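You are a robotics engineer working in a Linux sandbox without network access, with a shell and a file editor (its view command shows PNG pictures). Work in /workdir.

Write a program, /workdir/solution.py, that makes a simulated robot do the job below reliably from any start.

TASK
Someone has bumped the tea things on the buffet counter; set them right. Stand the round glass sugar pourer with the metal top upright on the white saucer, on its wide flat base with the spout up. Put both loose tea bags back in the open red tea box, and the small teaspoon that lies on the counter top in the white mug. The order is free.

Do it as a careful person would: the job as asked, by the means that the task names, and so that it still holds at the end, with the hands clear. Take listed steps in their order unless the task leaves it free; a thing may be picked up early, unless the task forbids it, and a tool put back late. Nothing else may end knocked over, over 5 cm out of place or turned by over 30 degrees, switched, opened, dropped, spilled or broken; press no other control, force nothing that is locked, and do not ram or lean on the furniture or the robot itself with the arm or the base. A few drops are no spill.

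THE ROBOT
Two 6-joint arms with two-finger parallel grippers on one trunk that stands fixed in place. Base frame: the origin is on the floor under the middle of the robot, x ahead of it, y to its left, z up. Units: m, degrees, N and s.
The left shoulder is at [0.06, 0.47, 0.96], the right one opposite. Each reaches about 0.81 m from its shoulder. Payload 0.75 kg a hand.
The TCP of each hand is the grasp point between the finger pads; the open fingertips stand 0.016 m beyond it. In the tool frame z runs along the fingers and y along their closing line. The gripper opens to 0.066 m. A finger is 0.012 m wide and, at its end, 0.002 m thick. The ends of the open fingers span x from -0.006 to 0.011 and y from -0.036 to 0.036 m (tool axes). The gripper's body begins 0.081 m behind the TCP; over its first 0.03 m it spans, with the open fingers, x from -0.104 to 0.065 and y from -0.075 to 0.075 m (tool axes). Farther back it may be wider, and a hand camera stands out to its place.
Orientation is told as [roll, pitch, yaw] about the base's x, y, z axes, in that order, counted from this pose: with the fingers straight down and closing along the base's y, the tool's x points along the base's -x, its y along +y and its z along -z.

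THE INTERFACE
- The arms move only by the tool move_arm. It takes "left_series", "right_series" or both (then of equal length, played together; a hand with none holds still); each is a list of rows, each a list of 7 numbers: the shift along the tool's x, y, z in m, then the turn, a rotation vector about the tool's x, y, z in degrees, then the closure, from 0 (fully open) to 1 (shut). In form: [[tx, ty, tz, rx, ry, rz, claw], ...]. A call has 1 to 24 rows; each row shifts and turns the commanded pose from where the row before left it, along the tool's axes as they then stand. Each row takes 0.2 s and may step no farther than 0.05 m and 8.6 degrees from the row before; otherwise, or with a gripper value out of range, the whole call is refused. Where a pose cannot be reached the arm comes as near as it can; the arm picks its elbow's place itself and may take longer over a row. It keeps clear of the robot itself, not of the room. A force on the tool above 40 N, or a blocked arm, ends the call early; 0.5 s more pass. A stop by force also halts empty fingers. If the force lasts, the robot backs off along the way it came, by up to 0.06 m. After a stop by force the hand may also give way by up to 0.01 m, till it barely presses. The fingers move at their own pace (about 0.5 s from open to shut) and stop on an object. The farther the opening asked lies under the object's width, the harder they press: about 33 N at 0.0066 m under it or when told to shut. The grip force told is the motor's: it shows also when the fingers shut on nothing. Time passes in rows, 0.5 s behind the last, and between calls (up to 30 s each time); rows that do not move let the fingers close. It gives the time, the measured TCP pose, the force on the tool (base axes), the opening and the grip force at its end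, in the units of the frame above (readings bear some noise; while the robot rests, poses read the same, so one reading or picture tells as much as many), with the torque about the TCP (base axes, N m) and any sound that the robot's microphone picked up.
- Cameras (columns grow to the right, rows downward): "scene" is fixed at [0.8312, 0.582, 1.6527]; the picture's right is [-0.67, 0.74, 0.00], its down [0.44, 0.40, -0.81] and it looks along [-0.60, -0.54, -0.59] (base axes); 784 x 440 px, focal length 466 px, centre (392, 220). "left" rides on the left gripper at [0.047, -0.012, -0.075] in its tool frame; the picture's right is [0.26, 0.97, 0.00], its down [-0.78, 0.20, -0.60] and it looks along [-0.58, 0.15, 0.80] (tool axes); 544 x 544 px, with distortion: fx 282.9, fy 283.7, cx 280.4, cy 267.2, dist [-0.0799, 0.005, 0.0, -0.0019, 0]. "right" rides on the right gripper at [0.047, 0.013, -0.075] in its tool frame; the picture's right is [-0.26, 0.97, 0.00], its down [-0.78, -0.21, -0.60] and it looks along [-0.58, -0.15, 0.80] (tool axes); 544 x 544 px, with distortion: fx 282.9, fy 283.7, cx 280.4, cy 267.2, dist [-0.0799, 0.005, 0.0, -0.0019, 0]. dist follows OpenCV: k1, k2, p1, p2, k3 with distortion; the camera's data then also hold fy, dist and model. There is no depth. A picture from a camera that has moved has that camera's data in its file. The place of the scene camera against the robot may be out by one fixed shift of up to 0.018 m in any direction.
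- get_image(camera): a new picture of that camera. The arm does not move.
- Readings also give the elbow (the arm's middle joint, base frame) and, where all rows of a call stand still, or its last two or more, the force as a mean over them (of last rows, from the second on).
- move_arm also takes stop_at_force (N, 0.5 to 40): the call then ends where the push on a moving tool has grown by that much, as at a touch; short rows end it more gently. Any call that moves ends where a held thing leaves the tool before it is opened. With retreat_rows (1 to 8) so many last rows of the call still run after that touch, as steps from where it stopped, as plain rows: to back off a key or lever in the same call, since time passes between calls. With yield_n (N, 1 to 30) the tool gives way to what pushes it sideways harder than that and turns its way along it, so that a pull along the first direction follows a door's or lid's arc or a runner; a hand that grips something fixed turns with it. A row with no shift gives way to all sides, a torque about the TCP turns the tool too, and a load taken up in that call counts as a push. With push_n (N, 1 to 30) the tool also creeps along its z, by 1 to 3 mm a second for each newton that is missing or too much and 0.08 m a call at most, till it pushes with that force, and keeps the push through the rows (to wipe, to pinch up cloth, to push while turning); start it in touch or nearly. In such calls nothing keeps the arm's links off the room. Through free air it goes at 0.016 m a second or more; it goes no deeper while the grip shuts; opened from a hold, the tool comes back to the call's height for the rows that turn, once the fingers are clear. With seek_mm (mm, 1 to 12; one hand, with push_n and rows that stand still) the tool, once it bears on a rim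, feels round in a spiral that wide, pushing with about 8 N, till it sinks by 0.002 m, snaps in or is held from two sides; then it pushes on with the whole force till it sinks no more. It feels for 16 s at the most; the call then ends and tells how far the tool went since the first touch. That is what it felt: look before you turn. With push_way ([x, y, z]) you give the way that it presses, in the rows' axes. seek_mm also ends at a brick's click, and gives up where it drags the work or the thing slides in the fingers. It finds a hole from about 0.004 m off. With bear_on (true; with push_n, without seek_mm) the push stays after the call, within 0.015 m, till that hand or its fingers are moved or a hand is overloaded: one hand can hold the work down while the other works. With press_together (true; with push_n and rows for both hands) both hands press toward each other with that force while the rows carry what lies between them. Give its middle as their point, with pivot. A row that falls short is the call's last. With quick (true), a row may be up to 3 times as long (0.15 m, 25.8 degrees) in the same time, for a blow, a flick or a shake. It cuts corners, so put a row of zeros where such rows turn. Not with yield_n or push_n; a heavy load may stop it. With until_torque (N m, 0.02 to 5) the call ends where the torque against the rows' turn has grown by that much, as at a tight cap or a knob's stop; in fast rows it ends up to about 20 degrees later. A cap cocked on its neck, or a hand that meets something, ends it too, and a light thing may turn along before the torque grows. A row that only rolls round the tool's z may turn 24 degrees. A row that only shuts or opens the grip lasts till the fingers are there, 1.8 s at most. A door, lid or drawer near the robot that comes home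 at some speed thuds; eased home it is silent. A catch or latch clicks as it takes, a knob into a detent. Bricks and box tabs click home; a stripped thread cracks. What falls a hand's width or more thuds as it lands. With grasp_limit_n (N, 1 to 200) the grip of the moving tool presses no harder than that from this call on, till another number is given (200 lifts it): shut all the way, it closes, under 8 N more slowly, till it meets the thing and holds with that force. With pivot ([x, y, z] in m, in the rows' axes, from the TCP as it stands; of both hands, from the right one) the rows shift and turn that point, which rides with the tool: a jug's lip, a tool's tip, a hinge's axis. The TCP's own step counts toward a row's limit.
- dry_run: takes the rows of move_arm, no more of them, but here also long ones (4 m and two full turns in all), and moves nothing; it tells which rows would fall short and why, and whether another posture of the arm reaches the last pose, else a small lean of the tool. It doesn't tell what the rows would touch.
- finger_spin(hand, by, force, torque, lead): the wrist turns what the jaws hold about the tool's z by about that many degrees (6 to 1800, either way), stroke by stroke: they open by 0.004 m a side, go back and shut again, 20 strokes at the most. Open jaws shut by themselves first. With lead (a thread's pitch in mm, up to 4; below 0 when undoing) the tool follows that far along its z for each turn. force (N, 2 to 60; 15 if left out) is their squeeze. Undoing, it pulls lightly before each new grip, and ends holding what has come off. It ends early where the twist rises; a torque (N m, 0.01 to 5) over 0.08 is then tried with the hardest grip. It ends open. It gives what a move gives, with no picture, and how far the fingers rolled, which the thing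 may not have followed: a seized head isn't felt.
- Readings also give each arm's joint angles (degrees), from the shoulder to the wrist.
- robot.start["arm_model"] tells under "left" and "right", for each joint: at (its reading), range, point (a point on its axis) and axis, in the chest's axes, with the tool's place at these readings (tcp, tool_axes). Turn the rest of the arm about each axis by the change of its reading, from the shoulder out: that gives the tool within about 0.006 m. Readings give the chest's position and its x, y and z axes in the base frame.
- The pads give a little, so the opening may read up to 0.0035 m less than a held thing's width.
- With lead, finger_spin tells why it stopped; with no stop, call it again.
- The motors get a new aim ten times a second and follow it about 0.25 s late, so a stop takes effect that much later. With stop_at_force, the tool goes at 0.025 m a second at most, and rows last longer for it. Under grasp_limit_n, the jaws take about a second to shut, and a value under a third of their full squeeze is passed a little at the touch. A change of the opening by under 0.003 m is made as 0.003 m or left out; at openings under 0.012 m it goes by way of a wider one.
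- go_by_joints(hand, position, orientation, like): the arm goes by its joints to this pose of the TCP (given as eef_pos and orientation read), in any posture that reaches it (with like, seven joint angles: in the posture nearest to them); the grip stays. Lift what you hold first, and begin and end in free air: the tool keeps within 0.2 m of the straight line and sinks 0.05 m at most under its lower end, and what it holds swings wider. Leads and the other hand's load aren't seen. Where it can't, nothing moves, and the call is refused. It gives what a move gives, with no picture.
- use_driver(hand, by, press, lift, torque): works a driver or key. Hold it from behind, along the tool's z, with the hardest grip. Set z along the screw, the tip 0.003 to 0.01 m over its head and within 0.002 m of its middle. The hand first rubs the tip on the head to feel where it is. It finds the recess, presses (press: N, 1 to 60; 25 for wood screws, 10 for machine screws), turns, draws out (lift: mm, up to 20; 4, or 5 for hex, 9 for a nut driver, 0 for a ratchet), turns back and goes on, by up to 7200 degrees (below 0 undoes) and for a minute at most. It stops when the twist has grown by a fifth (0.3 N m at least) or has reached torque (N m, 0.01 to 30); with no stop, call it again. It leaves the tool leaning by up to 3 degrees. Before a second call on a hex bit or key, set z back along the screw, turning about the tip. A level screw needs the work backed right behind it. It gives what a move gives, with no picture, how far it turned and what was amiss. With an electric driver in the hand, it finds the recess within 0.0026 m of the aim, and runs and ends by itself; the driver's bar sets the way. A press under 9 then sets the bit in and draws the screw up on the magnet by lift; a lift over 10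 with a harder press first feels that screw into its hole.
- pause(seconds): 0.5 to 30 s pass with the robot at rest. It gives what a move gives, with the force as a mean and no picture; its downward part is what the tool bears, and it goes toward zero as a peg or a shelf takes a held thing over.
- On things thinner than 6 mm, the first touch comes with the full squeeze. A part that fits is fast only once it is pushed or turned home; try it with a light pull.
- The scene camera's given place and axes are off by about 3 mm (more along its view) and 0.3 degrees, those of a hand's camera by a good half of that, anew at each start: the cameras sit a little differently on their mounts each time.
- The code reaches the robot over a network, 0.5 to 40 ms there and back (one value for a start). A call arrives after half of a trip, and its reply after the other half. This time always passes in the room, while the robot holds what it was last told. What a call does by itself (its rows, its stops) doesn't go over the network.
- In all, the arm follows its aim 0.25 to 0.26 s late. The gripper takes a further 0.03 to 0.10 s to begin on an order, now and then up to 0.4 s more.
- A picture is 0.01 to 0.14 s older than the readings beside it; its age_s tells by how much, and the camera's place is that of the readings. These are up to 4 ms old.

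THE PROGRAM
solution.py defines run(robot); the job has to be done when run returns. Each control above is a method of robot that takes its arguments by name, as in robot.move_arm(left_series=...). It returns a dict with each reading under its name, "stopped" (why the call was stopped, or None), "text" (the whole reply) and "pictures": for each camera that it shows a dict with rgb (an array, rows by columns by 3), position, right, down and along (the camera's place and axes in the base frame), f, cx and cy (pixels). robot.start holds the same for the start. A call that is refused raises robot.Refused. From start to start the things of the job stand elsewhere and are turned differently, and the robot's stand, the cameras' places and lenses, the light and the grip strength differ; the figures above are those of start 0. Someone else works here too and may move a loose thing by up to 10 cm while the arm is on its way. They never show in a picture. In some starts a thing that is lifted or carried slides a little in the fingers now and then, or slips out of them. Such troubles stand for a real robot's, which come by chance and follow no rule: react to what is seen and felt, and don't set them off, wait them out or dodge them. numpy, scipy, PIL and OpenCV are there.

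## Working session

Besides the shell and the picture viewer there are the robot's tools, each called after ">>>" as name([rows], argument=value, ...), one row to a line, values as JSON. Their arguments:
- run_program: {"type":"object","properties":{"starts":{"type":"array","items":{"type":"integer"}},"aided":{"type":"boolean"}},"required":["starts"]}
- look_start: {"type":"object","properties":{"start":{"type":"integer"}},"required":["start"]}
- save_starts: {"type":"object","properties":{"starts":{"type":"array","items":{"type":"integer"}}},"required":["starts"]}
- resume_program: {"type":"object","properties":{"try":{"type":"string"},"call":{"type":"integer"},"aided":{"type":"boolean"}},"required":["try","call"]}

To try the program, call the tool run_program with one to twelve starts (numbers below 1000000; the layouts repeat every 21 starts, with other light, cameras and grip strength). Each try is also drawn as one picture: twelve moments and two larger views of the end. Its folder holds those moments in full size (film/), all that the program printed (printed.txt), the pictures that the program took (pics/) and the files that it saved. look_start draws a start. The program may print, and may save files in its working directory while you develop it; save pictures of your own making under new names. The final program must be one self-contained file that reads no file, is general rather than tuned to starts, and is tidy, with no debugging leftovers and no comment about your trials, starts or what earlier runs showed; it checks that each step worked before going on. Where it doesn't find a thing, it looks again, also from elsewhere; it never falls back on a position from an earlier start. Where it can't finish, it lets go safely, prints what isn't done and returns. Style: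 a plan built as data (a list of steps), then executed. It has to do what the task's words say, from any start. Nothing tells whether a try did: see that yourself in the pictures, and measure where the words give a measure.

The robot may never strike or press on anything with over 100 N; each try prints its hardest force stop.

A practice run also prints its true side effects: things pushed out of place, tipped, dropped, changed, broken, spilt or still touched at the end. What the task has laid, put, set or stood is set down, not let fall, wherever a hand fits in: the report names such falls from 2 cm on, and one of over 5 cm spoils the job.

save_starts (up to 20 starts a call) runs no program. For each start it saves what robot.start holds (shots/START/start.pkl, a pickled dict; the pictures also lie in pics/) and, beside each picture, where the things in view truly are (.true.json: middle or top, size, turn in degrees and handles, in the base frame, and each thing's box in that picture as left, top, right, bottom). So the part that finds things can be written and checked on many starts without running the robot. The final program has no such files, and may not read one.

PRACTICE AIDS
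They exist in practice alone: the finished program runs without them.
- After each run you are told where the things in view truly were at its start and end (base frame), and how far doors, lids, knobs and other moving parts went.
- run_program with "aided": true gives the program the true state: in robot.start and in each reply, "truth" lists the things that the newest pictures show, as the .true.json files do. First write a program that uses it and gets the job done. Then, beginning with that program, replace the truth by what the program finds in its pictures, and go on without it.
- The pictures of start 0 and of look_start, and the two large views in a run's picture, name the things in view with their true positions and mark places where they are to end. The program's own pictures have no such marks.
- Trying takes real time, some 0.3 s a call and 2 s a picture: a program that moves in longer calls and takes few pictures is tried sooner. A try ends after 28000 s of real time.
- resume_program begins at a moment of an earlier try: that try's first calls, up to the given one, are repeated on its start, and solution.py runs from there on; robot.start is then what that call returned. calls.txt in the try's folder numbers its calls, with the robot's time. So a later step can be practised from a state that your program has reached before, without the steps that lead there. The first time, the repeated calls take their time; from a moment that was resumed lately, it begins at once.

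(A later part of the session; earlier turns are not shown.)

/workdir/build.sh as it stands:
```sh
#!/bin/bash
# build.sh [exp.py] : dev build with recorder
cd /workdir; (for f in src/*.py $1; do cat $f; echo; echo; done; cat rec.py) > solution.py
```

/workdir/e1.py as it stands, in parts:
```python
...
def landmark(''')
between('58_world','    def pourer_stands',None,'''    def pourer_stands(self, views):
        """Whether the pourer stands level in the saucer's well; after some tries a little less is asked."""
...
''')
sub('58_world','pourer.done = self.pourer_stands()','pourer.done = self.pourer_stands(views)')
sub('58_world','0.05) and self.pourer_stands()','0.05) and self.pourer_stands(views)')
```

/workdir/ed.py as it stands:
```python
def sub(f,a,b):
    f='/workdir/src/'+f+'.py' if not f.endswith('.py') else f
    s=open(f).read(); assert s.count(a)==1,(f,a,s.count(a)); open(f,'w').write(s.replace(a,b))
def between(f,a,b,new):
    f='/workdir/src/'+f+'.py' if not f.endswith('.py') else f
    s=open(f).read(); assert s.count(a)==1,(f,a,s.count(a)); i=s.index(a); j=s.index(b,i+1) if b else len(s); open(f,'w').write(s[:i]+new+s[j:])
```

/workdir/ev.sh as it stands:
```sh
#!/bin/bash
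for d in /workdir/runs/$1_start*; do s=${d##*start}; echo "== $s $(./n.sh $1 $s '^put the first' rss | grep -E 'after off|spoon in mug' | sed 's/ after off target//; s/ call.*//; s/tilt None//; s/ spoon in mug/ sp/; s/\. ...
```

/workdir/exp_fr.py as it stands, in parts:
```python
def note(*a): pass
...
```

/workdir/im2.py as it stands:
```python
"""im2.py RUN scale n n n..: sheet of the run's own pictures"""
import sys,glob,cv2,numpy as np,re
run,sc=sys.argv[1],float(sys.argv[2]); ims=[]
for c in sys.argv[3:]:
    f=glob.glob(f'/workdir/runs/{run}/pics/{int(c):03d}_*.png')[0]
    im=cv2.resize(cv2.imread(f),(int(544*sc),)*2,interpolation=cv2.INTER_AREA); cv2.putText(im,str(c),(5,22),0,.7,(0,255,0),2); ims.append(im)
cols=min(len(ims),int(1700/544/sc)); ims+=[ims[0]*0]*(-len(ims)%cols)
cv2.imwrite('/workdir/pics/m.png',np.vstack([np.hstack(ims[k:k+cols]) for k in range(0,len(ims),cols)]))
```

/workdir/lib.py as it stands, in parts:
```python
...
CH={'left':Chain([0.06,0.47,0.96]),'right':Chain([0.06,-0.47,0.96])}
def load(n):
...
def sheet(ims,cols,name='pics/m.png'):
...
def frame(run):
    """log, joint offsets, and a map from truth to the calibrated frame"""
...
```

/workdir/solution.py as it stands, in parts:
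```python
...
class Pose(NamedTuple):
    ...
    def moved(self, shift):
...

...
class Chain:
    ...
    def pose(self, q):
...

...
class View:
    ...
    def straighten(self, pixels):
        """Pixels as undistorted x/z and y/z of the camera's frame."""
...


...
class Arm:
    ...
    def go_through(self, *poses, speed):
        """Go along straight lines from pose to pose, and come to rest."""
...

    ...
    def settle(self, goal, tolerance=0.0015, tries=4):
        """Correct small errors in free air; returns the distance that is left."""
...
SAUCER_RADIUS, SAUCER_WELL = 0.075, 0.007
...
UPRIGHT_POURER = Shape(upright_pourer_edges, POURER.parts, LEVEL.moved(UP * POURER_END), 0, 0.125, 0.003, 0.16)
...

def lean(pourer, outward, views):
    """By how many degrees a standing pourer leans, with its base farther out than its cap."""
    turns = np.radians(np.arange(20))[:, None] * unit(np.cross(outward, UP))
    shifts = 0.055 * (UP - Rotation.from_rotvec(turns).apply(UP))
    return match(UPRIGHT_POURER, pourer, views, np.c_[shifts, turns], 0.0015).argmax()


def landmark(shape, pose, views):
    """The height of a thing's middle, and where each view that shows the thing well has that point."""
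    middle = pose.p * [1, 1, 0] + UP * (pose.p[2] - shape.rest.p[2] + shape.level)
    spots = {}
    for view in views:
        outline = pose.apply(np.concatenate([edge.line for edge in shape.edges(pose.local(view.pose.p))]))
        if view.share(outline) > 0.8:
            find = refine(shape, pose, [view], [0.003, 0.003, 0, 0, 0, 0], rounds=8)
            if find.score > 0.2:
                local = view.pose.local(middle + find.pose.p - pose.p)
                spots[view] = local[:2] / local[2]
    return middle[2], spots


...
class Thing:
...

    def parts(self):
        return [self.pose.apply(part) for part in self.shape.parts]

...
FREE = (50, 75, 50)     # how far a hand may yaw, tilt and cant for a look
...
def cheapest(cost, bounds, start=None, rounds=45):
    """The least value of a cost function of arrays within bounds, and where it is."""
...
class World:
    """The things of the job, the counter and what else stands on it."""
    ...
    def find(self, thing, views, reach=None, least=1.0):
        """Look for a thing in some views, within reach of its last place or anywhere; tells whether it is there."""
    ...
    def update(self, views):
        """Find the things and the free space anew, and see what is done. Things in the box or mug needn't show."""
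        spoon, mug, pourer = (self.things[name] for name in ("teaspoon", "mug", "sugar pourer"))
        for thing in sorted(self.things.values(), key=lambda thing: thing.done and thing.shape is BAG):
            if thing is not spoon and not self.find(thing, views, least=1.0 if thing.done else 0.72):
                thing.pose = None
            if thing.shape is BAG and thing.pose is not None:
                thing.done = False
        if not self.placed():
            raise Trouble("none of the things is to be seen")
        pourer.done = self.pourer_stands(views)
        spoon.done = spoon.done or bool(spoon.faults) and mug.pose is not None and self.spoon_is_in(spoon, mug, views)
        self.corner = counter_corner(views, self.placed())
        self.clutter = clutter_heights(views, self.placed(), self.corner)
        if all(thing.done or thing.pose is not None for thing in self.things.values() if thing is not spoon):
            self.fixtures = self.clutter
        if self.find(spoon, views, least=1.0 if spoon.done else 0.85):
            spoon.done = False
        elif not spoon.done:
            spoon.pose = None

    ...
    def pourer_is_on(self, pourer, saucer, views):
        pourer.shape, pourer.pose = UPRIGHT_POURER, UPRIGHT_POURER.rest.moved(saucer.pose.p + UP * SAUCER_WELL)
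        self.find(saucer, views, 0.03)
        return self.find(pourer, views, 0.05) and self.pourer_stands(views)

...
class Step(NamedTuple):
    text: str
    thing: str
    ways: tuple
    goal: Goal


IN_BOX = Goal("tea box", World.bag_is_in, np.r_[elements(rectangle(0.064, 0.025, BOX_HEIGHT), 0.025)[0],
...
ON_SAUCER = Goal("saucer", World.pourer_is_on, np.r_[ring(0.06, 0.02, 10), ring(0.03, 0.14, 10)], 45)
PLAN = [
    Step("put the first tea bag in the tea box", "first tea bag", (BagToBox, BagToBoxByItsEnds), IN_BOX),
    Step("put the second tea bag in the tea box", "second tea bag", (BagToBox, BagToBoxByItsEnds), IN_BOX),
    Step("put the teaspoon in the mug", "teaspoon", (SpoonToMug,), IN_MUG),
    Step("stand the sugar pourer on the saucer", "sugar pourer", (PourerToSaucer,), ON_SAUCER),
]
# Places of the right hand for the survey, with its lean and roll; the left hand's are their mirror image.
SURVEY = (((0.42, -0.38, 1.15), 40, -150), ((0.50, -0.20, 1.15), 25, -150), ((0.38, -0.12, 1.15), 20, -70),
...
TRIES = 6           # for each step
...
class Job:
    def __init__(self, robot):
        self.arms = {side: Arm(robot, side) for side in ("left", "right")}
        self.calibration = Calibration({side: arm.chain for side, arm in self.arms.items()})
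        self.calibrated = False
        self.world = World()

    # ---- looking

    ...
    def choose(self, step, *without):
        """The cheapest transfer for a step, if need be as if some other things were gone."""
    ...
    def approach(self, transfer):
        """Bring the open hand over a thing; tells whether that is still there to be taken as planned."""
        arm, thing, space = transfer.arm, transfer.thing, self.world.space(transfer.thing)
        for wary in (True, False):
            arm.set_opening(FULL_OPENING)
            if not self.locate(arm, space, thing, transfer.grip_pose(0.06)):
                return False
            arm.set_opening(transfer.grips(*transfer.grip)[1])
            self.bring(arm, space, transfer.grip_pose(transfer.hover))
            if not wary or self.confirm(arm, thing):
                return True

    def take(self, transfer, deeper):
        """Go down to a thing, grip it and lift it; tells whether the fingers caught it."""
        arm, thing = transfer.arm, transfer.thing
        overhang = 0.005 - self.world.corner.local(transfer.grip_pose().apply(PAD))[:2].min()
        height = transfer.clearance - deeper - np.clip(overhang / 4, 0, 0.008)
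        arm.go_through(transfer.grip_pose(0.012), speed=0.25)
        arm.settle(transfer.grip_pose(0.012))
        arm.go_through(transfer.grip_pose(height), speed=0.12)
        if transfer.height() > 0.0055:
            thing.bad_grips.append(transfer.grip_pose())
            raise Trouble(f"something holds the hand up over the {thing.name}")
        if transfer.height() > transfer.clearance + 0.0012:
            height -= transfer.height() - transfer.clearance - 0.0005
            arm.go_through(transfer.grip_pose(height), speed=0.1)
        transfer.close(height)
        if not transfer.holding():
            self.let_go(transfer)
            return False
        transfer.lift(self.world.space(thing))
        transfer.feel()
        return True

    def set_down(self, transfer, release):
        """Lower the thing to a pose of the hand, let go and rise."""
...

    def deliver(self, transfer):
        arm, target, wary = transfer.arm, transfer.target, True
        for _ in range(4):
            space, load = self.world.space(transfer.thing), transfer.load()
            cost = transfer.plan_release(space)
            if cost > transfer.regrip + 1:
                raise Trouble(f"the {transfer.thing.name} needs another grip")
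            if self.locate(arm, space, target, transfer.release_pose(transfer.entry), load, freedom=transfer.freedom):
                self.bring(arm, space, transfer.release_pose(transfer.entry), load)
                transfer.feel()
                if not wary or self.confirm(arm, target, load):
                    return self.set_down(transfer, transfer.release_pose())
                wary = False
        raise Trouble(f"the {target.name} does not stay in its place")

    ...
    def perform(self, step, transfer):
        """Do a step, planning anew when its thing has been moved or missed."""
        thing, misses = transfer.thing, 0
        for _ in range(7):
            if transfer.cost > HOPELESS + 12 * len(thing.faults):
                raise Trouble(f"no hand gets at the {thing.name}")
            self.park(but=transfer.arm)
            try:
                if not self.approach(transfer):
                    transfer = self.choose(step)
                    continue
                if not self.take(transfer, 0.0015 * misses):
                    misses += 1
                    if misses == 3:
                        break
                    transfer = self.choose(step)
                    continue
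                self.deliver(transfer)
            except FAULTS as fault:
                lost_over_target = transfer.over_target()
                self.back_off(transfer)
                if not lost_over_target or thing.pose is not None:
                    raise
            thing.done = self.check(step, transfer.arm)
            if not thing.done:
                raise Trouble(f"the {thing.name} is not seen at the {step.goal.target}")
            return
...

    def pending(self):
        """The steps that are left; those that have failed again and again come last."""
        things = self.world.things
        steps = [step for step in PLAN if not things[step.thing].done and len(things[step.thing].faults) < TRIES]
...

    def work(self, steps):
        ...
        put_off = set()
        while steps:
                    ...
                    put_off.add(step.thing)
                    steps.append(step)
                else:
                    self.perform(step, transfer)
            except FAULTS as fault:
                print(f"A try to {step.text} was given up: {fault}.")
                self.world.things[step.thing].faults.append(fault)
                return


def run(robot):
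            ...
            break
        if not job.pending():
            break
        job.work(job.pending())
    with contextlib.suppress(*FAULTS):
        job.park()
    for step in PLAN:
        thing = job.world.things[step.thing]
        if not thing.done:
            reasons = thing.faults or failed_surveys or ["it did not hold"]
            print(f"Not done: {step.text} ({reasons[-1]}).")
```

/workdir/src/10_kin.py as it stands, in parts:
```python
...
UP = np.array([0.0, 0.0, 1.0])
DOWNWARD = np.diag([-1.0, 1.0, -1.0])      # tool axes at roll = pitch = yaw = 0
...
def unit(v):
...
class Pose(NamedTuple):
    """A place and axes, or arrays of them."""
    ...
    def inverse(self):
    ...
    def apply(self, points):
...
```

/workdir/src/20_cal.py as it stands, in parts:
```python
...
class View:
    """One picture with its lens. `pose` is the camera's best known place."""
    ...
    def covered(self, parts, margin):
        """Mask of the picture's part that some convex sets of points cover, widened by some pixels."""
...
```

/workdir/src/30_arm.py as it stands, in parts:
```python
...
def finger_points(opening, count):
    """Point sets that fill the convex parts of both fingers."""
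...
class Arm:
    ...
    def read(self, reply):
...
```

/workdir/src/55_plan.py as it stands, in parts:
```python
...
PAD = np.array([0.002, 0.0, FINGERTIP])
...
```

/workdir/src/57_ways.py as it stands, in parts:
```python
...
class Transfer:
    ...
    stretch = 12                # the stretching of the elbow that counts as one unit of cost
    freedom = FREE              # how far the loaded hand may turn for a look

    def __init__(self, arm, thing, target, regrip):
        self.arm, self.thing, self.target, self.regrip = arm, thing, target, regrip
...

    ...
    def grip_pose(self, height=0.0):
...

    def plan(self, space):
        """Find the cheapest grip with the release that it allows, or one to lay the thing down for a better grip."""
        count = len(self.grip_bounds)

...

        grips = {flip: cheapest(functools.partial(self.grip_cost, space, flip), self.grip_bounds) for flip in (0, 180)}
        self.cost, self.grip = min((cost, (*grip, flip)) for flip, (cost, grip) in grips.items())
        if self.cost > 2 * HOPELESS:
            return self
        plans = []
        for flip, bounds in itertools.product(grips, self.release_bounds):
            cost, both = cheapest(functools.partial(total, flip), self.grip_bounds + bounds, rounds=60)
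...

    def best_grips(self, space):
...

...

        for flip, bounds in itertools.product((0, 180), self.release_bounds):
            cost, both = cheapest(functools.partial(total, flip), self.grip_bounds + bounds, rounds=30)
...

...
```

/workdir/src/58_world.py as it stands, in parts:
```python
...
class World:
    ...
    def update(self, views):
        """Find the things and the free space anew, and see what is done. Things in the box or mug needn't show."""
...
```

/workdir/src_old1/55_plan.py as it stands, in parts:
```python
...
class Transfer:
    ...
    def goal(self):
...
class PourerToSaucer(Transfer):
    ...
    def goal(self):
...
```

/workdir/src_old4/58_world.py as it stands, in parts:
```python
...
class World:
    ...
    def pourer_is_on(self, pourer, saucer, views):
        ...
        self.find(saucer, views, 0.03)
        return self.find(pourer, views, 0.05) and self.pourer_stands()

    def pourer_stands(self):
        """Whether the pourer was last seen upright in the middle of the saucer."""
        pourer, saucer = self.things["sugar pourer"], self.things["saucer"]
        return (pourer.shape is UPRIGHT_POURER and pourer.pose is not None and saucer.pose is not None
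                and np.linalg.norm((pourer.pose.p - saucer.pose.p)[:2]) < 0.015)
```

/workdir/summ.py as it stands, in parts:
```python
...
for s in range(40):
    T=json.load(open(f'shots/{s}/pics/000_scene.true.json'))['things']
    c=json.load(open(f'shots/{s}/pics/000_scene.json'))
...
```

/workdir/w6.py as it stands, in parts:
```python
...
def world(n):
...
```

View /workdir/pics/e.png

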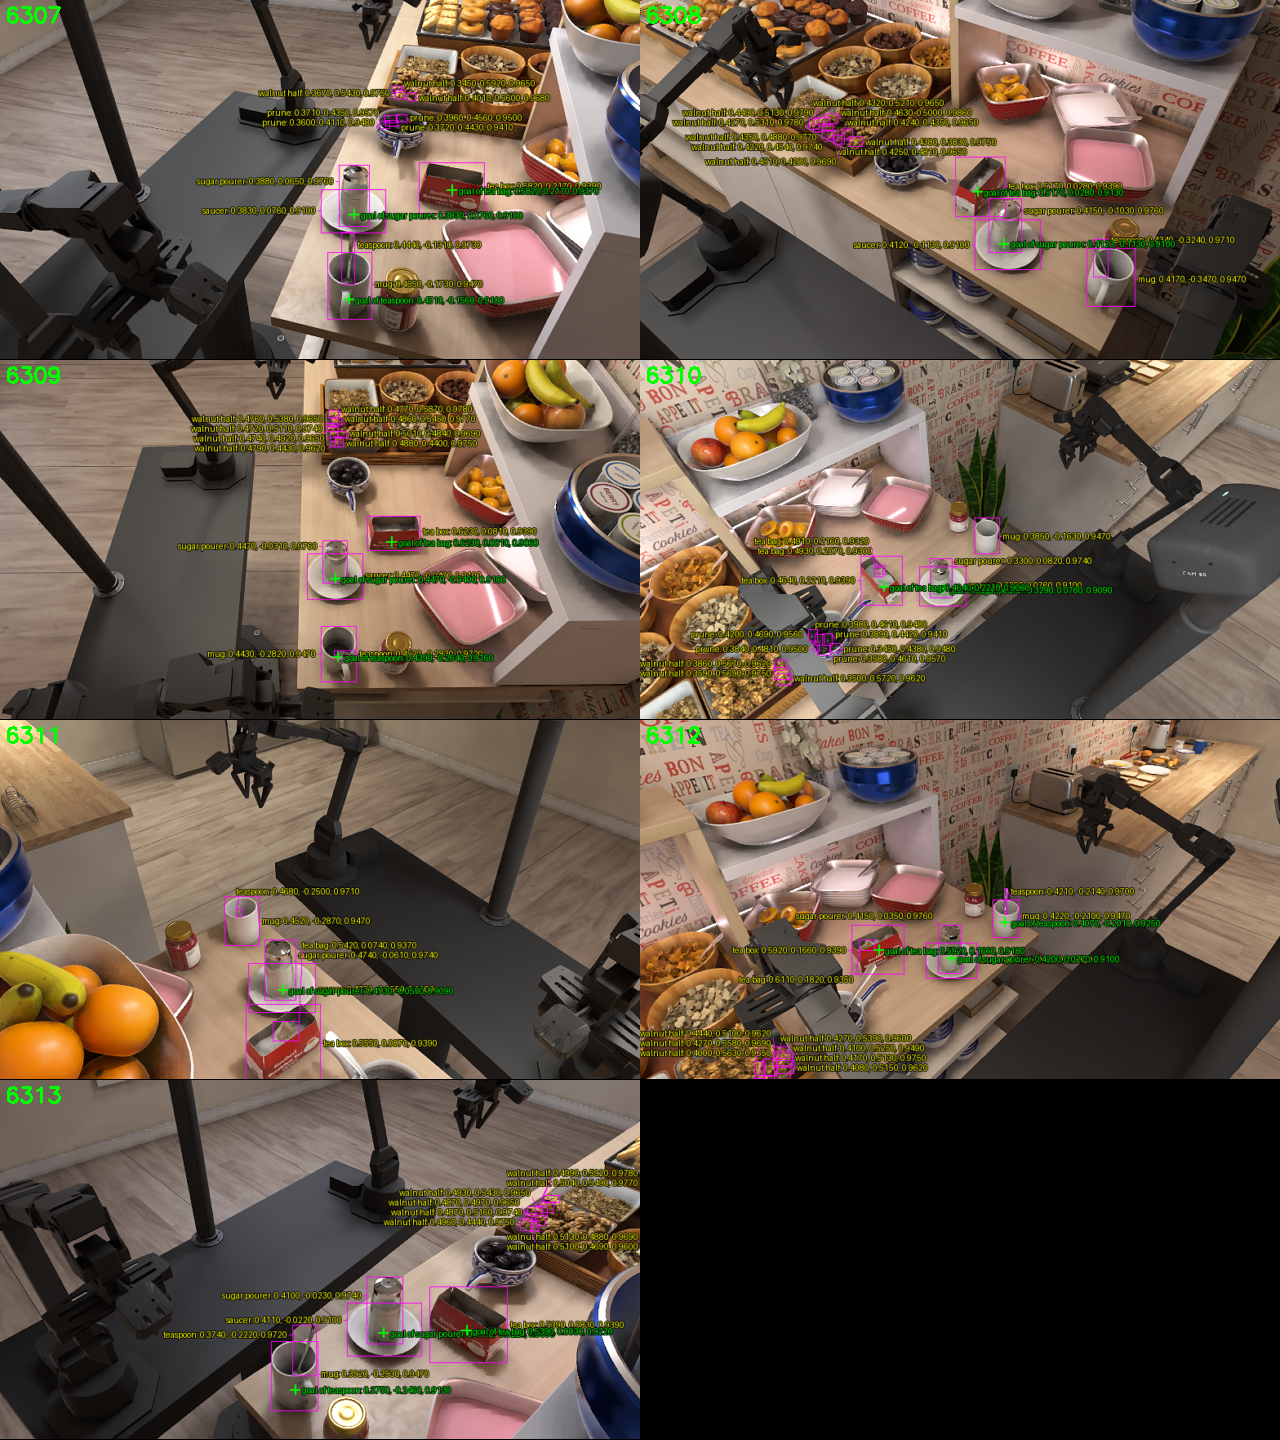

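```bash
cd /workdir && for d in runs/02[4578]_*; do [ -f $d/notes.txt ] || continue; echo "$(basename $d | sed 's/start//'): $(awk '/^stand the/{p=1} p' $d/notes.txt | grep -E 'stands|after off' | sed -E 's/ +/ /g; s/ ?stands//; s/after off target/T/; s/call.*//; s/(\.[0-9])[0-9]+/\1/g; s/ -?0\. \]/]/' | tr '\n' ';')"; done; ls runs/030_start6310/pics | grep png | tr '\n' ' ' | sed 's/\.png//g;s/_left/L/g;s/_right/R/g;s/000_scene//'
```

```text
024_1070:  [-0.2 0.1] 1; T [-1. 2. 64.] tilt 0 ; T [18. 5. 70.] tilt 70 ; [-0.6 1.4] 0;
024_2102:  [1.8 5.9] 0; T [ 3. 8. 66.] tilt 4 ; [3.0 5.7] 2;
024_2104:  [-1.4 8.3] 1; T [ 0. 11. 66.] tilt 5 ; [-1.7 6.8] 1;
024_2106:  [0.3 6.7] 0; T [ 0. 9. 64.] tilt 0 ; [-0.1 7.9] 3;
024_2107:  [125.9 -28.4] 0; [-10.7 -1.9] 1; T [-9. -2. 64.] tilt 0 ; [-10.0 -2.8] 1;
024_2111:  [ 1.1 -10.9] 0; T [ 4. -5. 64.] tilt 0 ; [ 3.0 -5.3] 3;
024_2112:  [-4.4 10.2] 0; T [-3. 9. 64.] tilt 0 ; [-2.2 8.0] 2;
024_2118:  [ 2.5 -8.5] 3; T [ 0. -12. 66.] tilt 5 ; [ 1.3 -7.9] 6; [-4.8 3.4] 6; [-4.5 3.7] 6; T [-9. 4. 66.] tilt 4 ; [-5.0 3.4] 1;
025_3150:  [100.7 -88.2] 0; [-0.1 -3.3] 2; T [ 1. -2. 64.] tilt 0 ; [ 0.4 -0.1] 0;
025_3151:  [0.0 3.7] 0; T [ 1. 4. 64.] tilt 0 ; [0.4 4.1] 0;
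025_3153:  [3.2 6.3] 4; T [ 3. 9. 64.] tilt 0 ; [2.2 9.4] 0;
025_3155:  [3.9 8.7] 1; T [ 2. 12. 66.] tilt 5 ; [2.6 7.8] 2;
025_3158:  [ 1.6 -5.5] 5; [ 1.8 -5.8] 4; T [ 2. -8. 65.] tilt 3 ; [ 1.1 -5.6] 6; [ 0.4 -10.3] 1; T [ 0. -8. 64.] tilt 0 ; [ 0.3 -7.4] 3;
025_3159:  [ 5.0 11.7] 2; T [ 5. 14. 67.] tilt 7 ; [3.0 8.4] 7; [-2.1 2.9] 0; T [ 0. 4. 64.] tilt 0 ; [-0.8 3.5] 0;
025_3164:  [142.6 44.1] 1; [2.9 1.8] 1; T [ 1. 1. 64.] tilt 0 ; [2.1 1.4] 2;
025_3166:  [ 0.5 -6.5] 0; T [-2. -9. 66.] tilt 4 ; [-0.4 -6.9] 2;
027_4209:  [2.1 6.0] 1; T [ 4. 6. 64.] tilt 0 ; [2.5 6.0] 2; [2.1 5.0] 1; [2.4 4.9] 3; [2.2 5.0] 1;
027_4210:  [3.4 9.8] 0; T [ 4. 7. 64.] tilt 0 ; [2.6 7.0] 2;
027_4213:  [-4.4 -9.9] 4; T [-3. -9. 64.] tilt 0 ; T [-5. 16. 70.] tilt 66 ; [-3.0 -9.4] 0;
027_4214:  [ 6.1 -8.8] 2; T [ 5. -10. 66.] tilt 5 ; [ 5.1 -5.5] 4;
027_4215:  [0.8 5.9] 1; T [ 1. 9. 64.] tilt 0 ; [1.1 6.5] 1;
027_4217:  [ 2.4 -9.0] 2; T [ 3. -8. 64.] tilt 0 ; [ 3.7 -6.9] 2;
027_4219:  [ -2.7 -10.7] 1; T [ -3. -11. 66.] tilt 5 ; [-2.5 -7.0] 2;
027_4220:  [-0.9 -3.4] 0; T [ 1. -3. 64.] tilt 0 ; T [10. -7. 66.] tilt 60 ; [ 0.2 -3.9] 0;
028_5255:  [1.2 1.4] 0; T [ 2. 2. 64.] tilt 0 ; [1.8 1.8] 2;
028_5258:  [0.8 8.9] 0; T [ 1. 9. 64.] tilt 0 ; [2.1 9.2] 1;
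028_5259:  [ 4.8 11.1] 1; T [ 5. 13. 66.] tilt 6 ; [2.2 8.1] 5; [1.3 3.4] 1; T [ 3. 5. 64.] tilt 0 ; [1.5 4.6] 0;
028_5262:  [-1.6 -0.5] 0; T [ 1. -6. 64.] tilt 0 ; [ 1.2 -6.8] 1;
028_5264:  [ 3.3 -11.2] 0; T [ 2. -12. 66.] tilt 5 ; [ 2.3 -6.0] 2;
028_5268:  [-0.2 7.0] 0; T [-2. 9. 65.] tilt 4 ; [-0.5 5.1] 0;
028_5269:  [ 2.1 10.8] 0; T [ 2. 9. 64.] tilt 0 ; [1.5 9.5] 1;
028_5270:  [-1.0 7.1] 0; T [ 0. 8. 64.] tilt 0 ; T [ 5. -16. 70.] tilt 68 ; [-0.0 7.3] 0;
000L 000R  005L 007L 010L 012L 015L 017L 020L 027R 029R 032R 034R 037R 039R 042R 047L 050L 060L 063L 069L 072L 074L 084L 086L 092L 096R 098R 111R 116R 121R 126L 128L 145L 147L 149L 152L 154L 156L 158L 164R 166R 168R 170R 172R 174R 177R 181L 184L 198L 203L 209L 215L 217L 219L 221L 223L 226L 228L 233R 235R 237R 240R 242R 244R 246R 
```

```bash
cd /workdir && cat > x6.py <<'EOF'
exec(open('lib.py').read())
np.set_printoptions(precision=1)
for run in sorted(d.split('/')[-2] for d in glob.glob('runs/02[4578]*/log.pkl')):
    log,tool,F=frame(run); last=log[0][2]; T={}; ev=[]
    for i,(n,k,r) in enumerate(log):
        if 'left_eef_pos' in r: last=r
        if n!='get_image': continue
        now={t['name']:t for t in r.get('truth') or []}; T.update(now); s=k['camera']
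        if 'sugar pourer' in now and .047<last[s+'_gripper_width']<.061 and np.linalg.norm(tool(last,s).p-now['sugar pourer']['centre'])<.07:
            t=now['sugar pourer']; P=tool(last,s); y=P.R[:,1]; H=np.array([unit(np.cross(y,-UP)),y,UP]); c=F.apply(np.array(t['centre']))
            ev.append((i,s[0],H@(c-P.apply(PAD))*1000,t.get('tilt'),(H@(c-F.apply(np.array(T['saucer']['centre']))))[:2]*1000,int(np.degrees(np.arcsin(P.R[:,2]@H[0]))),H))
        elif ev and 'sugar pourer' in now and len(ev[-1])>3:
            t=now['sugar pourer']; ev.append(('end',(ev[-1][-1]@F.R@(np.array(t['centre'])-T['saucer']['centre']))[:2]*1000,t.get('tilt')))
    j=next((j for j,e in enumerate(ev) if e[0]=='end'),None)
    if j and j>=2: print(run[:3],run[9:],ev[j-1][1],'handtilt',ev[j-1][5],'| above rel',ev[j-2][2],ev[j-2][3],'off',ev[j-2][4],'| set rel',ev[j-1][2],ev[j-1][3],'off',ev[j-1][4],'| end',*ev[j][1:])
EOF
python3 x6.py; python3 - <<'EOF'
import pickle
log=pickle.load(open('/workdir/runs/028_start5264/log.pkl','rb'))
print([t for t in log[0][2]['truth'] if t['name']=='sugar pourer'])
EOF
```

```text
024 1070 r handtilt 53 | above rel [  4.1  -0.1 -52.3] 3 off [-1.  -0.4] | set rel [  2.   -0.2 -52.3] 1 off [ 0.  -0.9] | end [ 2.  -0.8] 0
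024 2102 r handtilt -42 | above rel [  3.2  -0.9 -44.5] 5 off [-7.6 -1.2] | set rel [  3.7  -1.1 -45. ] 4 off [-8.5 -1. ] | end [-8.5 -1. ] 4
024 2104 r handtilt -39 | above rel [  1.8  -1.5 -43.2] 10 off [-8.  -0.9] | set rel [  2.6  -1.2 -43.8] 8 off [-8.   0.4] | end [-11.   -0.5] 5
024 2106 r handtilt -30 | above rel [  2.6  -0.4 -44.1] 0 off [-6.1  0.3] | set rel [  3.7   0.5 -41.9] 0 off [-7.9 -2.1] | end [-8.8 -2.3] 0
024 2107 r handtilt 35 | above rel [ -7.8  -0.  -37.4] 3 off [-6.6 -2.7] | set rel [ -8.5   0.3 -37.1] 3 off [-6.6 -3.1] | end [-8.8 -3.2] 0
024 2111 r handtilt -43 | above rel [  5.4  -0.1 -44.2] 3 off [-5.  -5.1] | set rel [  6.6   0.5 -43.3] 4 off [-5.  -4.5] | end [ 3.2 -5.5] 0
024 2112 l handtilt -52 | above rel [ 11.5   1.4 -49.3] 6 off [ 5.3 -1.3] | set rel [ 13.5   1.1 -45.4] 7 off [ 4.3 -1. ] | end [ 9.4 -0.9] 0
024 2118 l handtilt -41 | above rel [ -0.7   0.5 -46.7] 9 off [-6.  -1.2] | set rel [  0.8  -0.1 -46. ] 7 off [-9.9 -1. ] | end [-11.9  -1.3] 5
025 3150 r handtilt -27 | above rel [  5.9  -0.9 -40.1] 1 off [2.2 0.3] | set rel [  5.   -0.9 -40.5] 0 off [ 1.3 -1.8] | end [ 1.3 -1.8] 0
025 3151 l handtilt 42 | above rel [  0.4  -0.2 -34.9] 4 off [ 3.1 -0. ] | set rel [  0.5  -0.7 -34.1] 3 off [ 2.  -0.5] | end [-3.9 -2.1] 0
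025 3153 r handtilt -40 | above rel [  1.7   0.7 -43.1] 3 off [-6.2  1.2] | set rel [  1.9   0.4 -43.7] 3 off [-4.9  1.2] | end [-9.4  1.3] 0
025 3155 r handtilt -41 | above rel [ -0.7  -0.3 -47.4] 8 off [-10.1  -3.3] | set rel [ -0.2  -0.1 -46.9] 7 off [-11.   -1.4] | end [-12.   -2.3] 5
025 3158 r handtilt -28 | above rel [  9.2   0.5 -41. ] 11 off [ 2.6 -4.9] | set rel [ 11.6   1.1 -39.3] 13 off [-0.4 -7. ] | end [ 7.8 -3.6] 3
025 3159 r handtilt -45 | above rel [ -5.5  -0.9 -53.1] 9 off [-13.6  -0.1] | set rel [ -4.    0.1 -53.4] 8 off [-13.9  -1.5] | end [-14.8  -1.2] 7
025 3166 r handtilt 35 | above rel [ -7.3  -0.7 -49. ] 10 off [-7.   0.8] | set rel [ -5.1  -1.2 -54. ] 7 off [-7.3  0.5] | end [-9.2  1. ] 4
027 4210 l handtilt -35 | above rel [  0.7   0.3 -38.1] 7 off [-6.1  0.8] | set rel [  3.7   0.2 -32.1] 7 off [-7.3 -0.1] | end [7.8 2.2] 0
027 4213 r handtilt -27 | above rel [ 12.8   0.6 -37. ] 2 off [5.4 0. ] | set rel [ 13.5   0.9 -37.2] 2 off [7.6 0.5] | end [ 9.5 -0.1] 0
027 4214 l handtilt -52 | above rel [ -0.1   0.5 -50.8] 6 off [-6.1  1.3] | set rel [  0.9  -0.2 -51.3] 5 off [-10.3   5. ] | end [-10.3   5. ] 5
027 4215 r handtilt -45 | above rel [  7.8  -0.5 -34.7] 5 off [-1.3 -0.7] | set rel [  9.   -0.3 -35.2] 3 off [-1.4  2. ] | end [-8.6  3.2] 0
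027 4217 r handtilt -52 | above rel [  2.8  -1.  -52.2] 4 off [-5.5 -6.3] | set rel [  4.5  -0.7 -51.5] 5 off [-5.9 -5. ] | end [ 5.7 -6.5] 0
027 4219 l handtilt -34 | above rel [ -6.4   0.7 -39.3] 5 off [-12.6  -1. ] | set rel [ -5.5  -0.3 -38.2] 4 off [-14.    2.3] | end [-11.4   0.6] 5
028 5258 r handtilt 27 | above rel [  4.6  -0.1 -50.1] 6 off [ 2.9 -0.7] | set rel [  3.2  -0.3 -48.9] 3 off [ 8.  -0.4] | end [ 9.  -0.6] 0
028 5259 r handtilt -44 | above rel [ -4.4  -0.3 -53.8] 7 off [-10.4   0.3] | set rel [ -3.6   0.5 -53. ] 6 off [-13.9  -0.8] | end [-13.9  -0.8] 6
028 5262 l handtilt 54 | above rel [ -0.2  -0.3 -56.6] 6 off [-3.4  1.4] | set rel [ -0.5  -0.1 -57. ] 5 off [-2.2  0.1] | end [6.  0.4] 0
028 5264 l handtilt -53 | above rel [ -1.2   0.5 -46.9] 9 off [-8.1  0.1] | set rel [ -0.5   0.1 -46.9] 7 off [-10.2   0.6] | end [-12.2   0.3] 5
028 5268 l handtilt -42 | above rel [ 11.9  -0.4 -53.4] 5 off [ 9.1 -1.4] | set rel [ 14.2  -0.4 -44.7] 5 off [ 7.1 -1. ] | end [ 9.1 -0.8] 4
028 5269 l handtilt -31 | above rel [  5.7   0.7 -41. ] 12 off [0.5 2.1] | set rel [  7.5   0.4 -33.3] 13 off [-0.4  3. ] | end [9.2 0.4] 0
028 5270 r handtilt 53 | above rel [  5.2  -1.1 -48.4] 6 off [ 1.  -0.1] | set rel [  3.3  -1.4 -48.3] 4 off [2.  0.2] | end [8.  0.5] 0
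[{'name': 'sugar pourer', 'centre': [0.546, -0.042, 0.93], 'size': [0.068, 0.068, 0.135], 'yaw': 178.0, 'tilt': 93, 'foot_top_z': [0.88, 0.981]}]
```

```bash
cd /workdir && python3 im2.py 030_start6310 .5 121 128 166 181 198 203 209 235 233 246 92 69
```

```text
(no output)
```

View /workdir/pics/m.png

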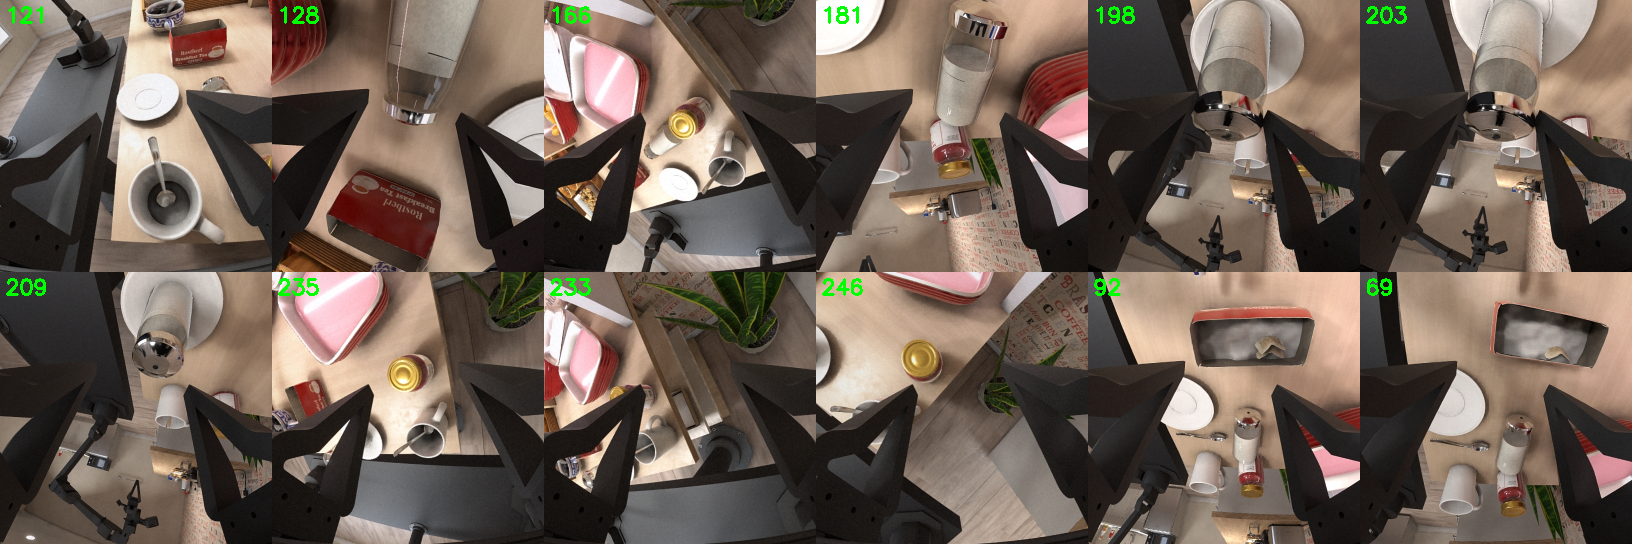

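```bash
cd /workdir && cat > x7.py <<'EOF'
exec(open('lib.py').read())
OUT=[]
for run in sorted(d.split('/')[-2] for d in glob.glob('runs/02[234578]*/log.pkl')):
    try: log,tool,F=frame(run)
    except Exception: continue
    last=log[0][2]; mount={}; T={}; mine=[]
    for s in CH:
        p=dict(last['pictures'][s]); P=Pose(np.array(last[s+'_eef_pos']),Rotation.from_euler('xyz',last[s+'_orientation'],degrees=True).as_matrix()@DOWNWARD)
        mount[s]=P.inverse()@View(p).pose
    for i,(n,k,r) in enumerate(log):
        if 'left_eef_pos' in r: last=r
        if n!='get_image': continue
        now={t['name']:t for t in r.get('truth') or []}; T.update(now); s=k['camera']; w=last[s+'_gripper_width']
        if 'sugar pourer' in now and .047<w<.061 and np.linalg.norm(tool(last,s).p-now['sugar pourer']['centre'])<.07:
            t=now['sugar pourer']; p=dict(r['pictures'][s]); p['rgb']=cv2.imdecode(np.fromfile(f'runs/{run}/'+p['rgb'],np.uint8),1)
            v=View(p); v.pose=mount[s]; v.free=~v.covered(list(finger_points(w,6)),12); v.pose=tool(last,s)@mount[s]; d=dict(v.__dict__); d['pose']=tuple(v.pose)
            o=dict(run=run,call=i,view=d,tool=tuple(tool(last,s)),centre=F.apply(np.array(t['centre'])),t=t,w=w,saucer=F.apply(np.array(T['saucer']['centre']))); OUT.append(o); mine.append(o)
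        elif mine and 'sugar pourer' in now:
            for j,o in enumerate(mine): o['end']=F.apply(np.array(now['sugar pourer']['centre'])); o['endtilt']=now['sugar pourer'].get('tilt'); o['k']=j-len(mine)
            mine=[]
pickle.dump(OUT,open('data/held.pkl','wb')); print(len(OUT),OUT[0]['t'])
EOF
python3 x7.py; cat > x8.py <<'EOF'
exec(open('lib.py').read())
D=[o for o in pickle.load(open('data/held.pkl','rb')) if o.get('k')==-2][-24:]
ims=[]
for o in D:
    im=cv2.resize(o['view']['rgb'][:380,70:470],None,fx=.68,fy=.68,interpolation=cv2.INTER_AREA); cv2.putText(im,f"{o['run'][9:]} t{o['t'].get('tilt')}",(3,14),0,.5,(0,255,0),1); ims.append(im)
sheet(ims,6)
EOF
python3 x8.py
```

```text
142 {'name': 'sugar pourer', 'centre': [0.562, -0.22, 0.99], 'size': [0.068, 0.068, 0.135], 'yaw': -101.0, 'tilt': 3, 'foot_top_z': [0.92, 1.06]}
```

View /workdir/pics/m.png

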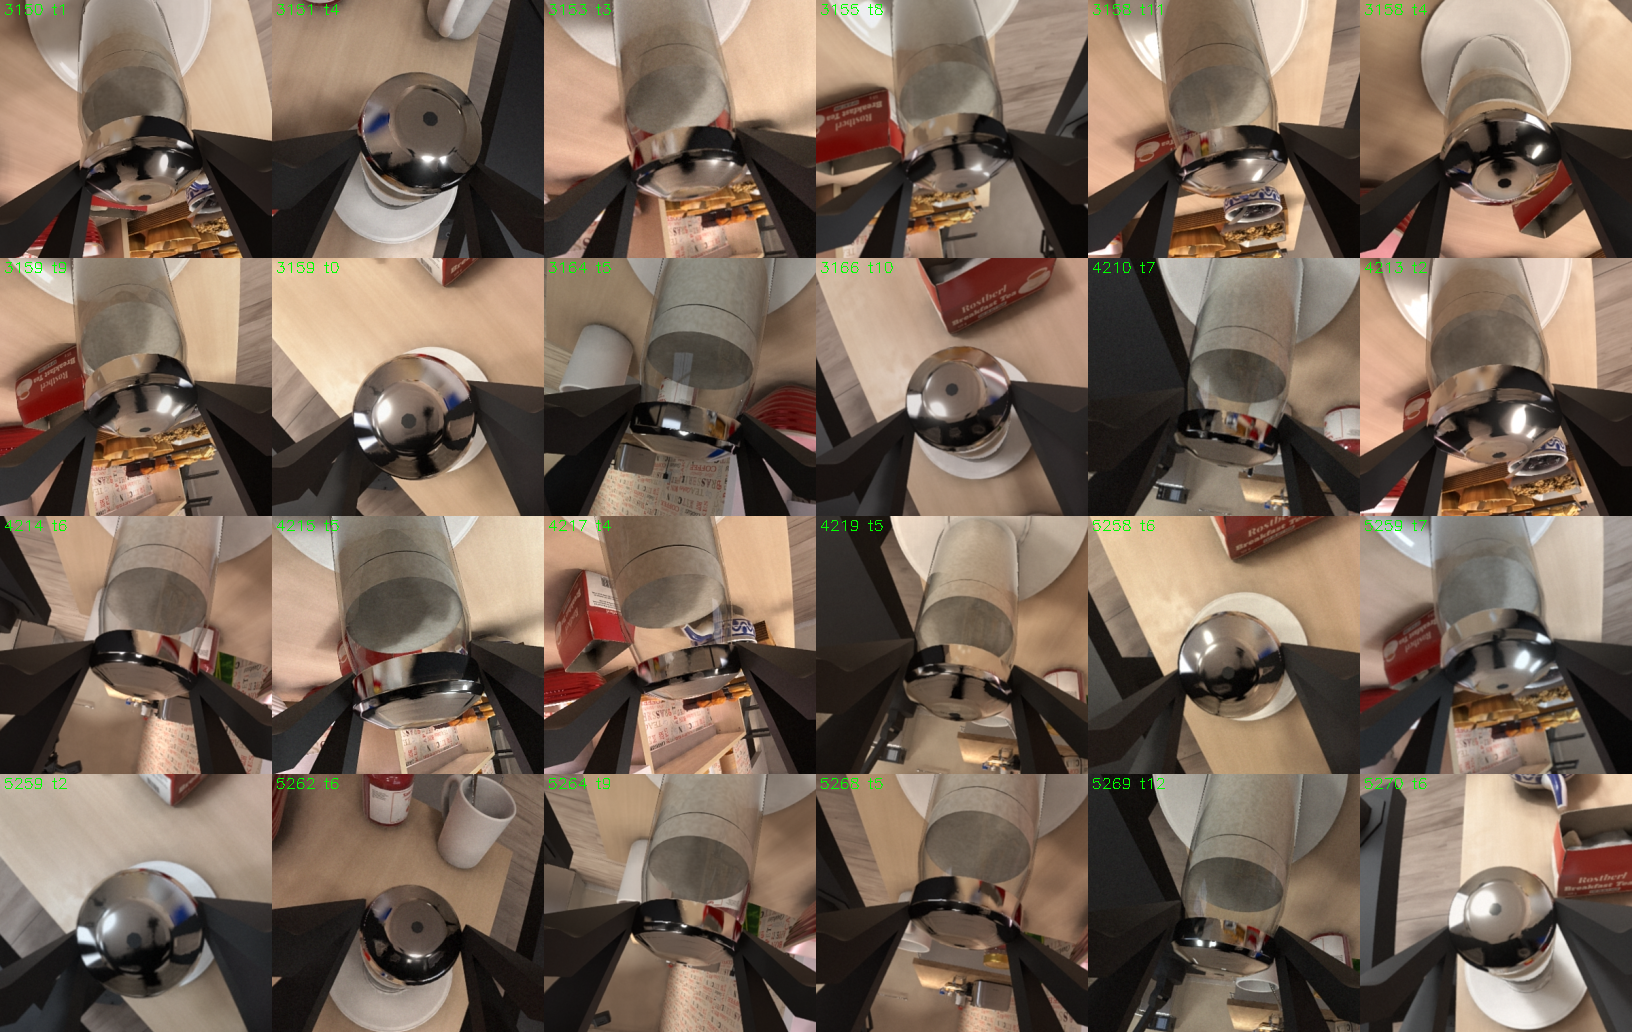

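```bash
cd /workdir && cp -r src src_v2 && python3 - <<'EOF'
from ed import *
between('45_find','def lean(pourer','def landmark','')
sub('57_ways','''    freedom = FREE              # how far the loaded hand may turn for a look
''','''    freedom = FREE              # how far the loaded hand may turn for a look
    carried = True              # whether the thing has a way to go after it has been lifted
''')
s=open('src/57_ways.py').read().rstrip('\n')+'''


class PourerToWell(PourerToSaucer):
    """A pourer that stands off the saucer's middle is gripped firmly, barely lifted, and shifted into the well."""
    force, sink, entry, carried = 20, 0.004, 0.008, False

    def askew(self, tools):
        """The direction in which the base may stick out on the saucer's slope, less what the fingers straighten."""
        outward = unit((self.thing.pose.p - self.target.pose.p) * [1, 1, 0])
        return np.cross(tools.R[..., 1], np.cross(outward, tools.R[..., 1]))

    def grips(self, *numbers):
        tools, opening, cost = super().grips(*numbers)
        return tools, opening, cost + 3 * (self.askew(tools) ** 2).sum(-1)

    def plan(self, space):
        self.plan_grip(space)
        return self

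    def release_pose(self, height=0.0):
        aim = self.target.pose.p + UP * (SAUCER_WELL + height) - 0.004 * self.askew(self.grip_pose())
        return UPRIGHT_POURER.rest.moved(aim) @ self.hold.inverse()

    def lift(self, space):
        self.arm.go_through(self.arm.tool.moved(self.entry * UP), self.release_pose(self.entry), speed=0.12)
        self.arm.settle(self.release_pose(self.entry))
'''
open('src/57_ways.py','w').write(s)
sub('57_ways','''    def plan(self, space):
        """Find the cheapest grip with the release''','''    def plan_grip(self, space):
        """Find the cheapest grip, whatever follows it."""
        grips = {flip: cheapest(functools.partial(self.grip_cost, space, flip), self.grip_bounds) for flip in (0, 180)}
        self.cost, self.grip = min((cost, (*grip, flip)) for flip, (cost, grip) in grips.items())

    def plan(self, space):
        """Find the cheapest grip with the release''')
sub('57_ways','''        grips = {flip: cheapest(functools.partial(self.grip_cost, space, flip), self.grip_bounds) for flip in (0, 180)}
        self.cost, self.grip = min((cost, (*grip, flip)) for flip, (cost, grip) in grips.items())
        if self.cost > 2''','''        self.plan_grip(space)
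        if self.cost > 2''')
sub('57_ways','in itertools.product(grips, self.release_bounds)','in itertools.product((0, 180), self.release_bounds)')
sub('50_room','''    def parts(self):
''','''    def distance(self, other):
        """How far its middle is from another thing's, seen from above."""
        return np.linalg.norm((self.pose.p - other.pose.p)[:2])

    def parts(self):
''')
sub('58_world','pourer.done = self.pourer_stands(views)','pourer.done = self.pourer_stands()')
between('58_world','        return self.find(pourer, views, 0.05) and self.pourer_stands(views)',None,'''        return self.find(pourer, views, 0.05) and self.pourer_stands()

    def pourer_stands(self):
        """Whether the pourer was last seen standing on the saucer, well inside its rim."""
        pourer, saucer = self.things["sugar pourer"], self.things["saucer"]
        if pourer.shape is not UPRIGHT_POURER or pourer.pose is None or saucer.pose is None:
            return False
        note('  stands',(pourer.pose.p-saucer.pose.p)*1000)  #dbg
        return pourer.distance(saucer) < 0.025
''')
sub('60_job','''    ways: tuple
    goal: Goal
''','''    ways: tuple
    goal: Goal
    play: float = None      # for a finishing touch: how far off the target's middle the thing may be left
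''')
sub('60_job','''(PourerToSaucer,), ON_SAUCER),
''','''(PourerToSaucer,), ON_SAUCER),
    Step("centre the sugar pourer on the saucer", "sugar pourer", (PourerToWell,), ON_SAUCER, play=0.0045),
''')
sub('60_job','''        arm, thing, space = transfer.arm, transfer.thing, self.world.space(transfer.thing)
''','''        arm, thing = transfer.arm, transfer.thing
        space = self.world.space() if thing.shape is UPRIGHT_POURER else self.world.space(thing)
''')
sub('60_job','''    def deliver(self, transfer):
''','''    def carry(self, transfer):
        """Bring the thing over its target, which gets a fresh look on the way."""
''')
sub('60_job','''                    return self.set_down(transfer, transfer.release_pose())
''','''                    return
''')
sub('60_job','''                self.deliver(transfer)
''','''                if transfer.carried:
                    self.carry(transfer)
                self.set_down(transfer, transfer.release_pose())
''')
between('60_job','    def pending(self):','            try:\n                transfer = self.choose(step)','''    def due(self, step):
        """Whether a step is still to be done. Of a finishing touch a little less is asked after each try."""
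        thing, target = self.world.things[step.thing], self.world.things[step.goal.target]
        if step.play is None:
            return not thing.done
        return thing.done and thing.distance(target) > step.play + 0.0035 * self.tries[step.text]

    def pending(self, steps):
        """Those of some steps that are due and worth another try."""
        return [step for step in steps if self.due(step) and self.tries[step.text] < TRIES]

    def work(self, plan):
        """Do the due steps in their order, till one fails. Things that are hemmed in or fail often come last."""
        steps = sorted(plan, key=lambda step: len(self.world.things[step.thing].faults) // 2)
        put_off = set()
        while steps:
            step = steps.pop(0)
            if not self.pending([step]):
                continue
            note(step.text,len(self.arms['left'].robot.log))  #dbg
            others = [self.world.things[other.thing] for other in self.pending(steps)]
''')
sub('60_job','''                    steps.append(step)
                else:
                    self.perform(step, transfer)
''','''                    steps.append(step)
                    continue
                self.perform(step, transfer)
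''')
sub('60_job','''                self.world.things[step.thing].faults.append(fault)
                return
''','''                self.world.things[step.thing].faults.append(fault)
                steps.clear()
            self.tries[step.text] += 1
''')
sub('60_job','''        self.world = World()
''','''        self.world = World()
        self.tries = {step.text: 0 for step in PLAN}
''')
sub('60_job','''        if not job.pending():
            break
        job.work(job.pending())
''','''        if not job.pending(PLAN):
            break
        job.work(PLAN)
''')
sub('60_job','''    for step in PLAN:
        thing = job.world.things[step.thing]
        if not thing.done:
            reasons = thing.faults or failed_surveys or ["it did not hold"]
            print(f"Not done: {step.text} ({reasons[-1]}).")
''','''    for step in filter(job.due, PLAN):
        reasons = job.world.things[step.thing].faults or failed_surveys or ["it did not hold"]
        print(f"Not done: {step.text} ({reasons[-1]}).")
''')
EOF
python3 final.py; sed -n '/# ---- the plan/,$p' solution.py; cat ev.sh n.sh; ./build.sh; python3 -c "import solution"
```

```text
unused in saucer_edges {'eye'}
unused in bag_edges {'eye'}
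unused in spoon_edges {'eye'}
unused in lift {'space'}
once ['run'] 1941 lines
    # ---- the plan

    def due(self, step):
        """Whether a step is still to be done. Of a finishing touch a little less is asked after each try."""
        thing, target = self.world.things[step.thing], self.world.things[step.goal.target]
        if step.play is None:
            return not thing.done
        return thing.done and thing.distance(target) > step.play + 0.0035 * self.tries[step.text]

    def pending(self, steps):
        """Those of some steps that are due and worth another try."""
        return [step for step in steps if self.due(step) and self.tries[step.text] < TRIES]

    def work(self, plan):
        """Do the due steps in their order, till one fails. Things that are hemmed in or fail often come last."""
        steps = sorted(plan, key=lambda step: len(self.world.things[step.thing].faults) // 2)
        put_off = set()
        while steps:
            step = steps.pop(0)
            if not self.pending([step]):
                continue
            others = [self.world.things[other.thing] for other in self.pending(steps)]
            try:
                transfer = self.choose(step)
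                if (others and step.thing not in put_off and transfer.cost > 2 * EASY
                        and self.choose(step, *others).cost < transfer.cost - 5):
                    put_off.add(step.thing)
                    steps.append(step)
                    continue
                self.perform(step, transfer)
            except FAULTS as fault:
                print(f"A try to {step.text} was given up: {fault}.")
                self.world.things[step.thing].faults.append(fault)
                steps.clear()
            self.tries[step.text] += 1


def run(robot):
    job = Job(robot)
    failed_surveys = []
    for count in range(TRIES * len(PLAN)):
        try:
            job.survey(count % 2)
        except FAULTS as fault:
            failed_surveys.append(fault)
            if len(failed_surveys) < 3:
                continue
            break
        if not job.pending(PLAN):
            break
        job.work(PLAN)
    with contextlib.suppress(*FAULTS):
        job.park()
    for step in filter(job.due, PLAN):
        reasons = job.world.things[step.thing].faults or failed_surveys or ["it did not hold"]
        print(f"Not done: {step.text} ({reasons[-1]}).")
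#!/bin/bash
for d in /workdir/runs/$1_start*; do s=${d##*start}; echo "== $s $(./n.sh $1 $s '^put the first' rss | grep -E 'after off|spoon in mug' | sed 's/ after off target//; s/ call.*//; s/tilt None//; s/ spoon in mug/ sp/; s/\.\([] ]\)/\1/g' | tr -d '\n')"; ./n.sh $1 $s "^put the first" "rss" | grep -E "FAULT|TROUBLE|STOP|MOVED|route|stalled|shut 0.0 |find.*\[0.(0[2-9]|1)" | cut -c1-100 | awk '!/^FAULT/ || !t {print} {t=/^TROUBLE/}'; done
#!/bin/bash
# n.sh 022 1070 from to
sed -n "/$3/,/$4/p" /workdir/runs/$1_start$2/notes.txt | grep -v "TEXT" | sed 's/the commanded pose is now.*//; s/(the readings are.*//; s/array//; s/  */ /g' | cut -c1-150
```

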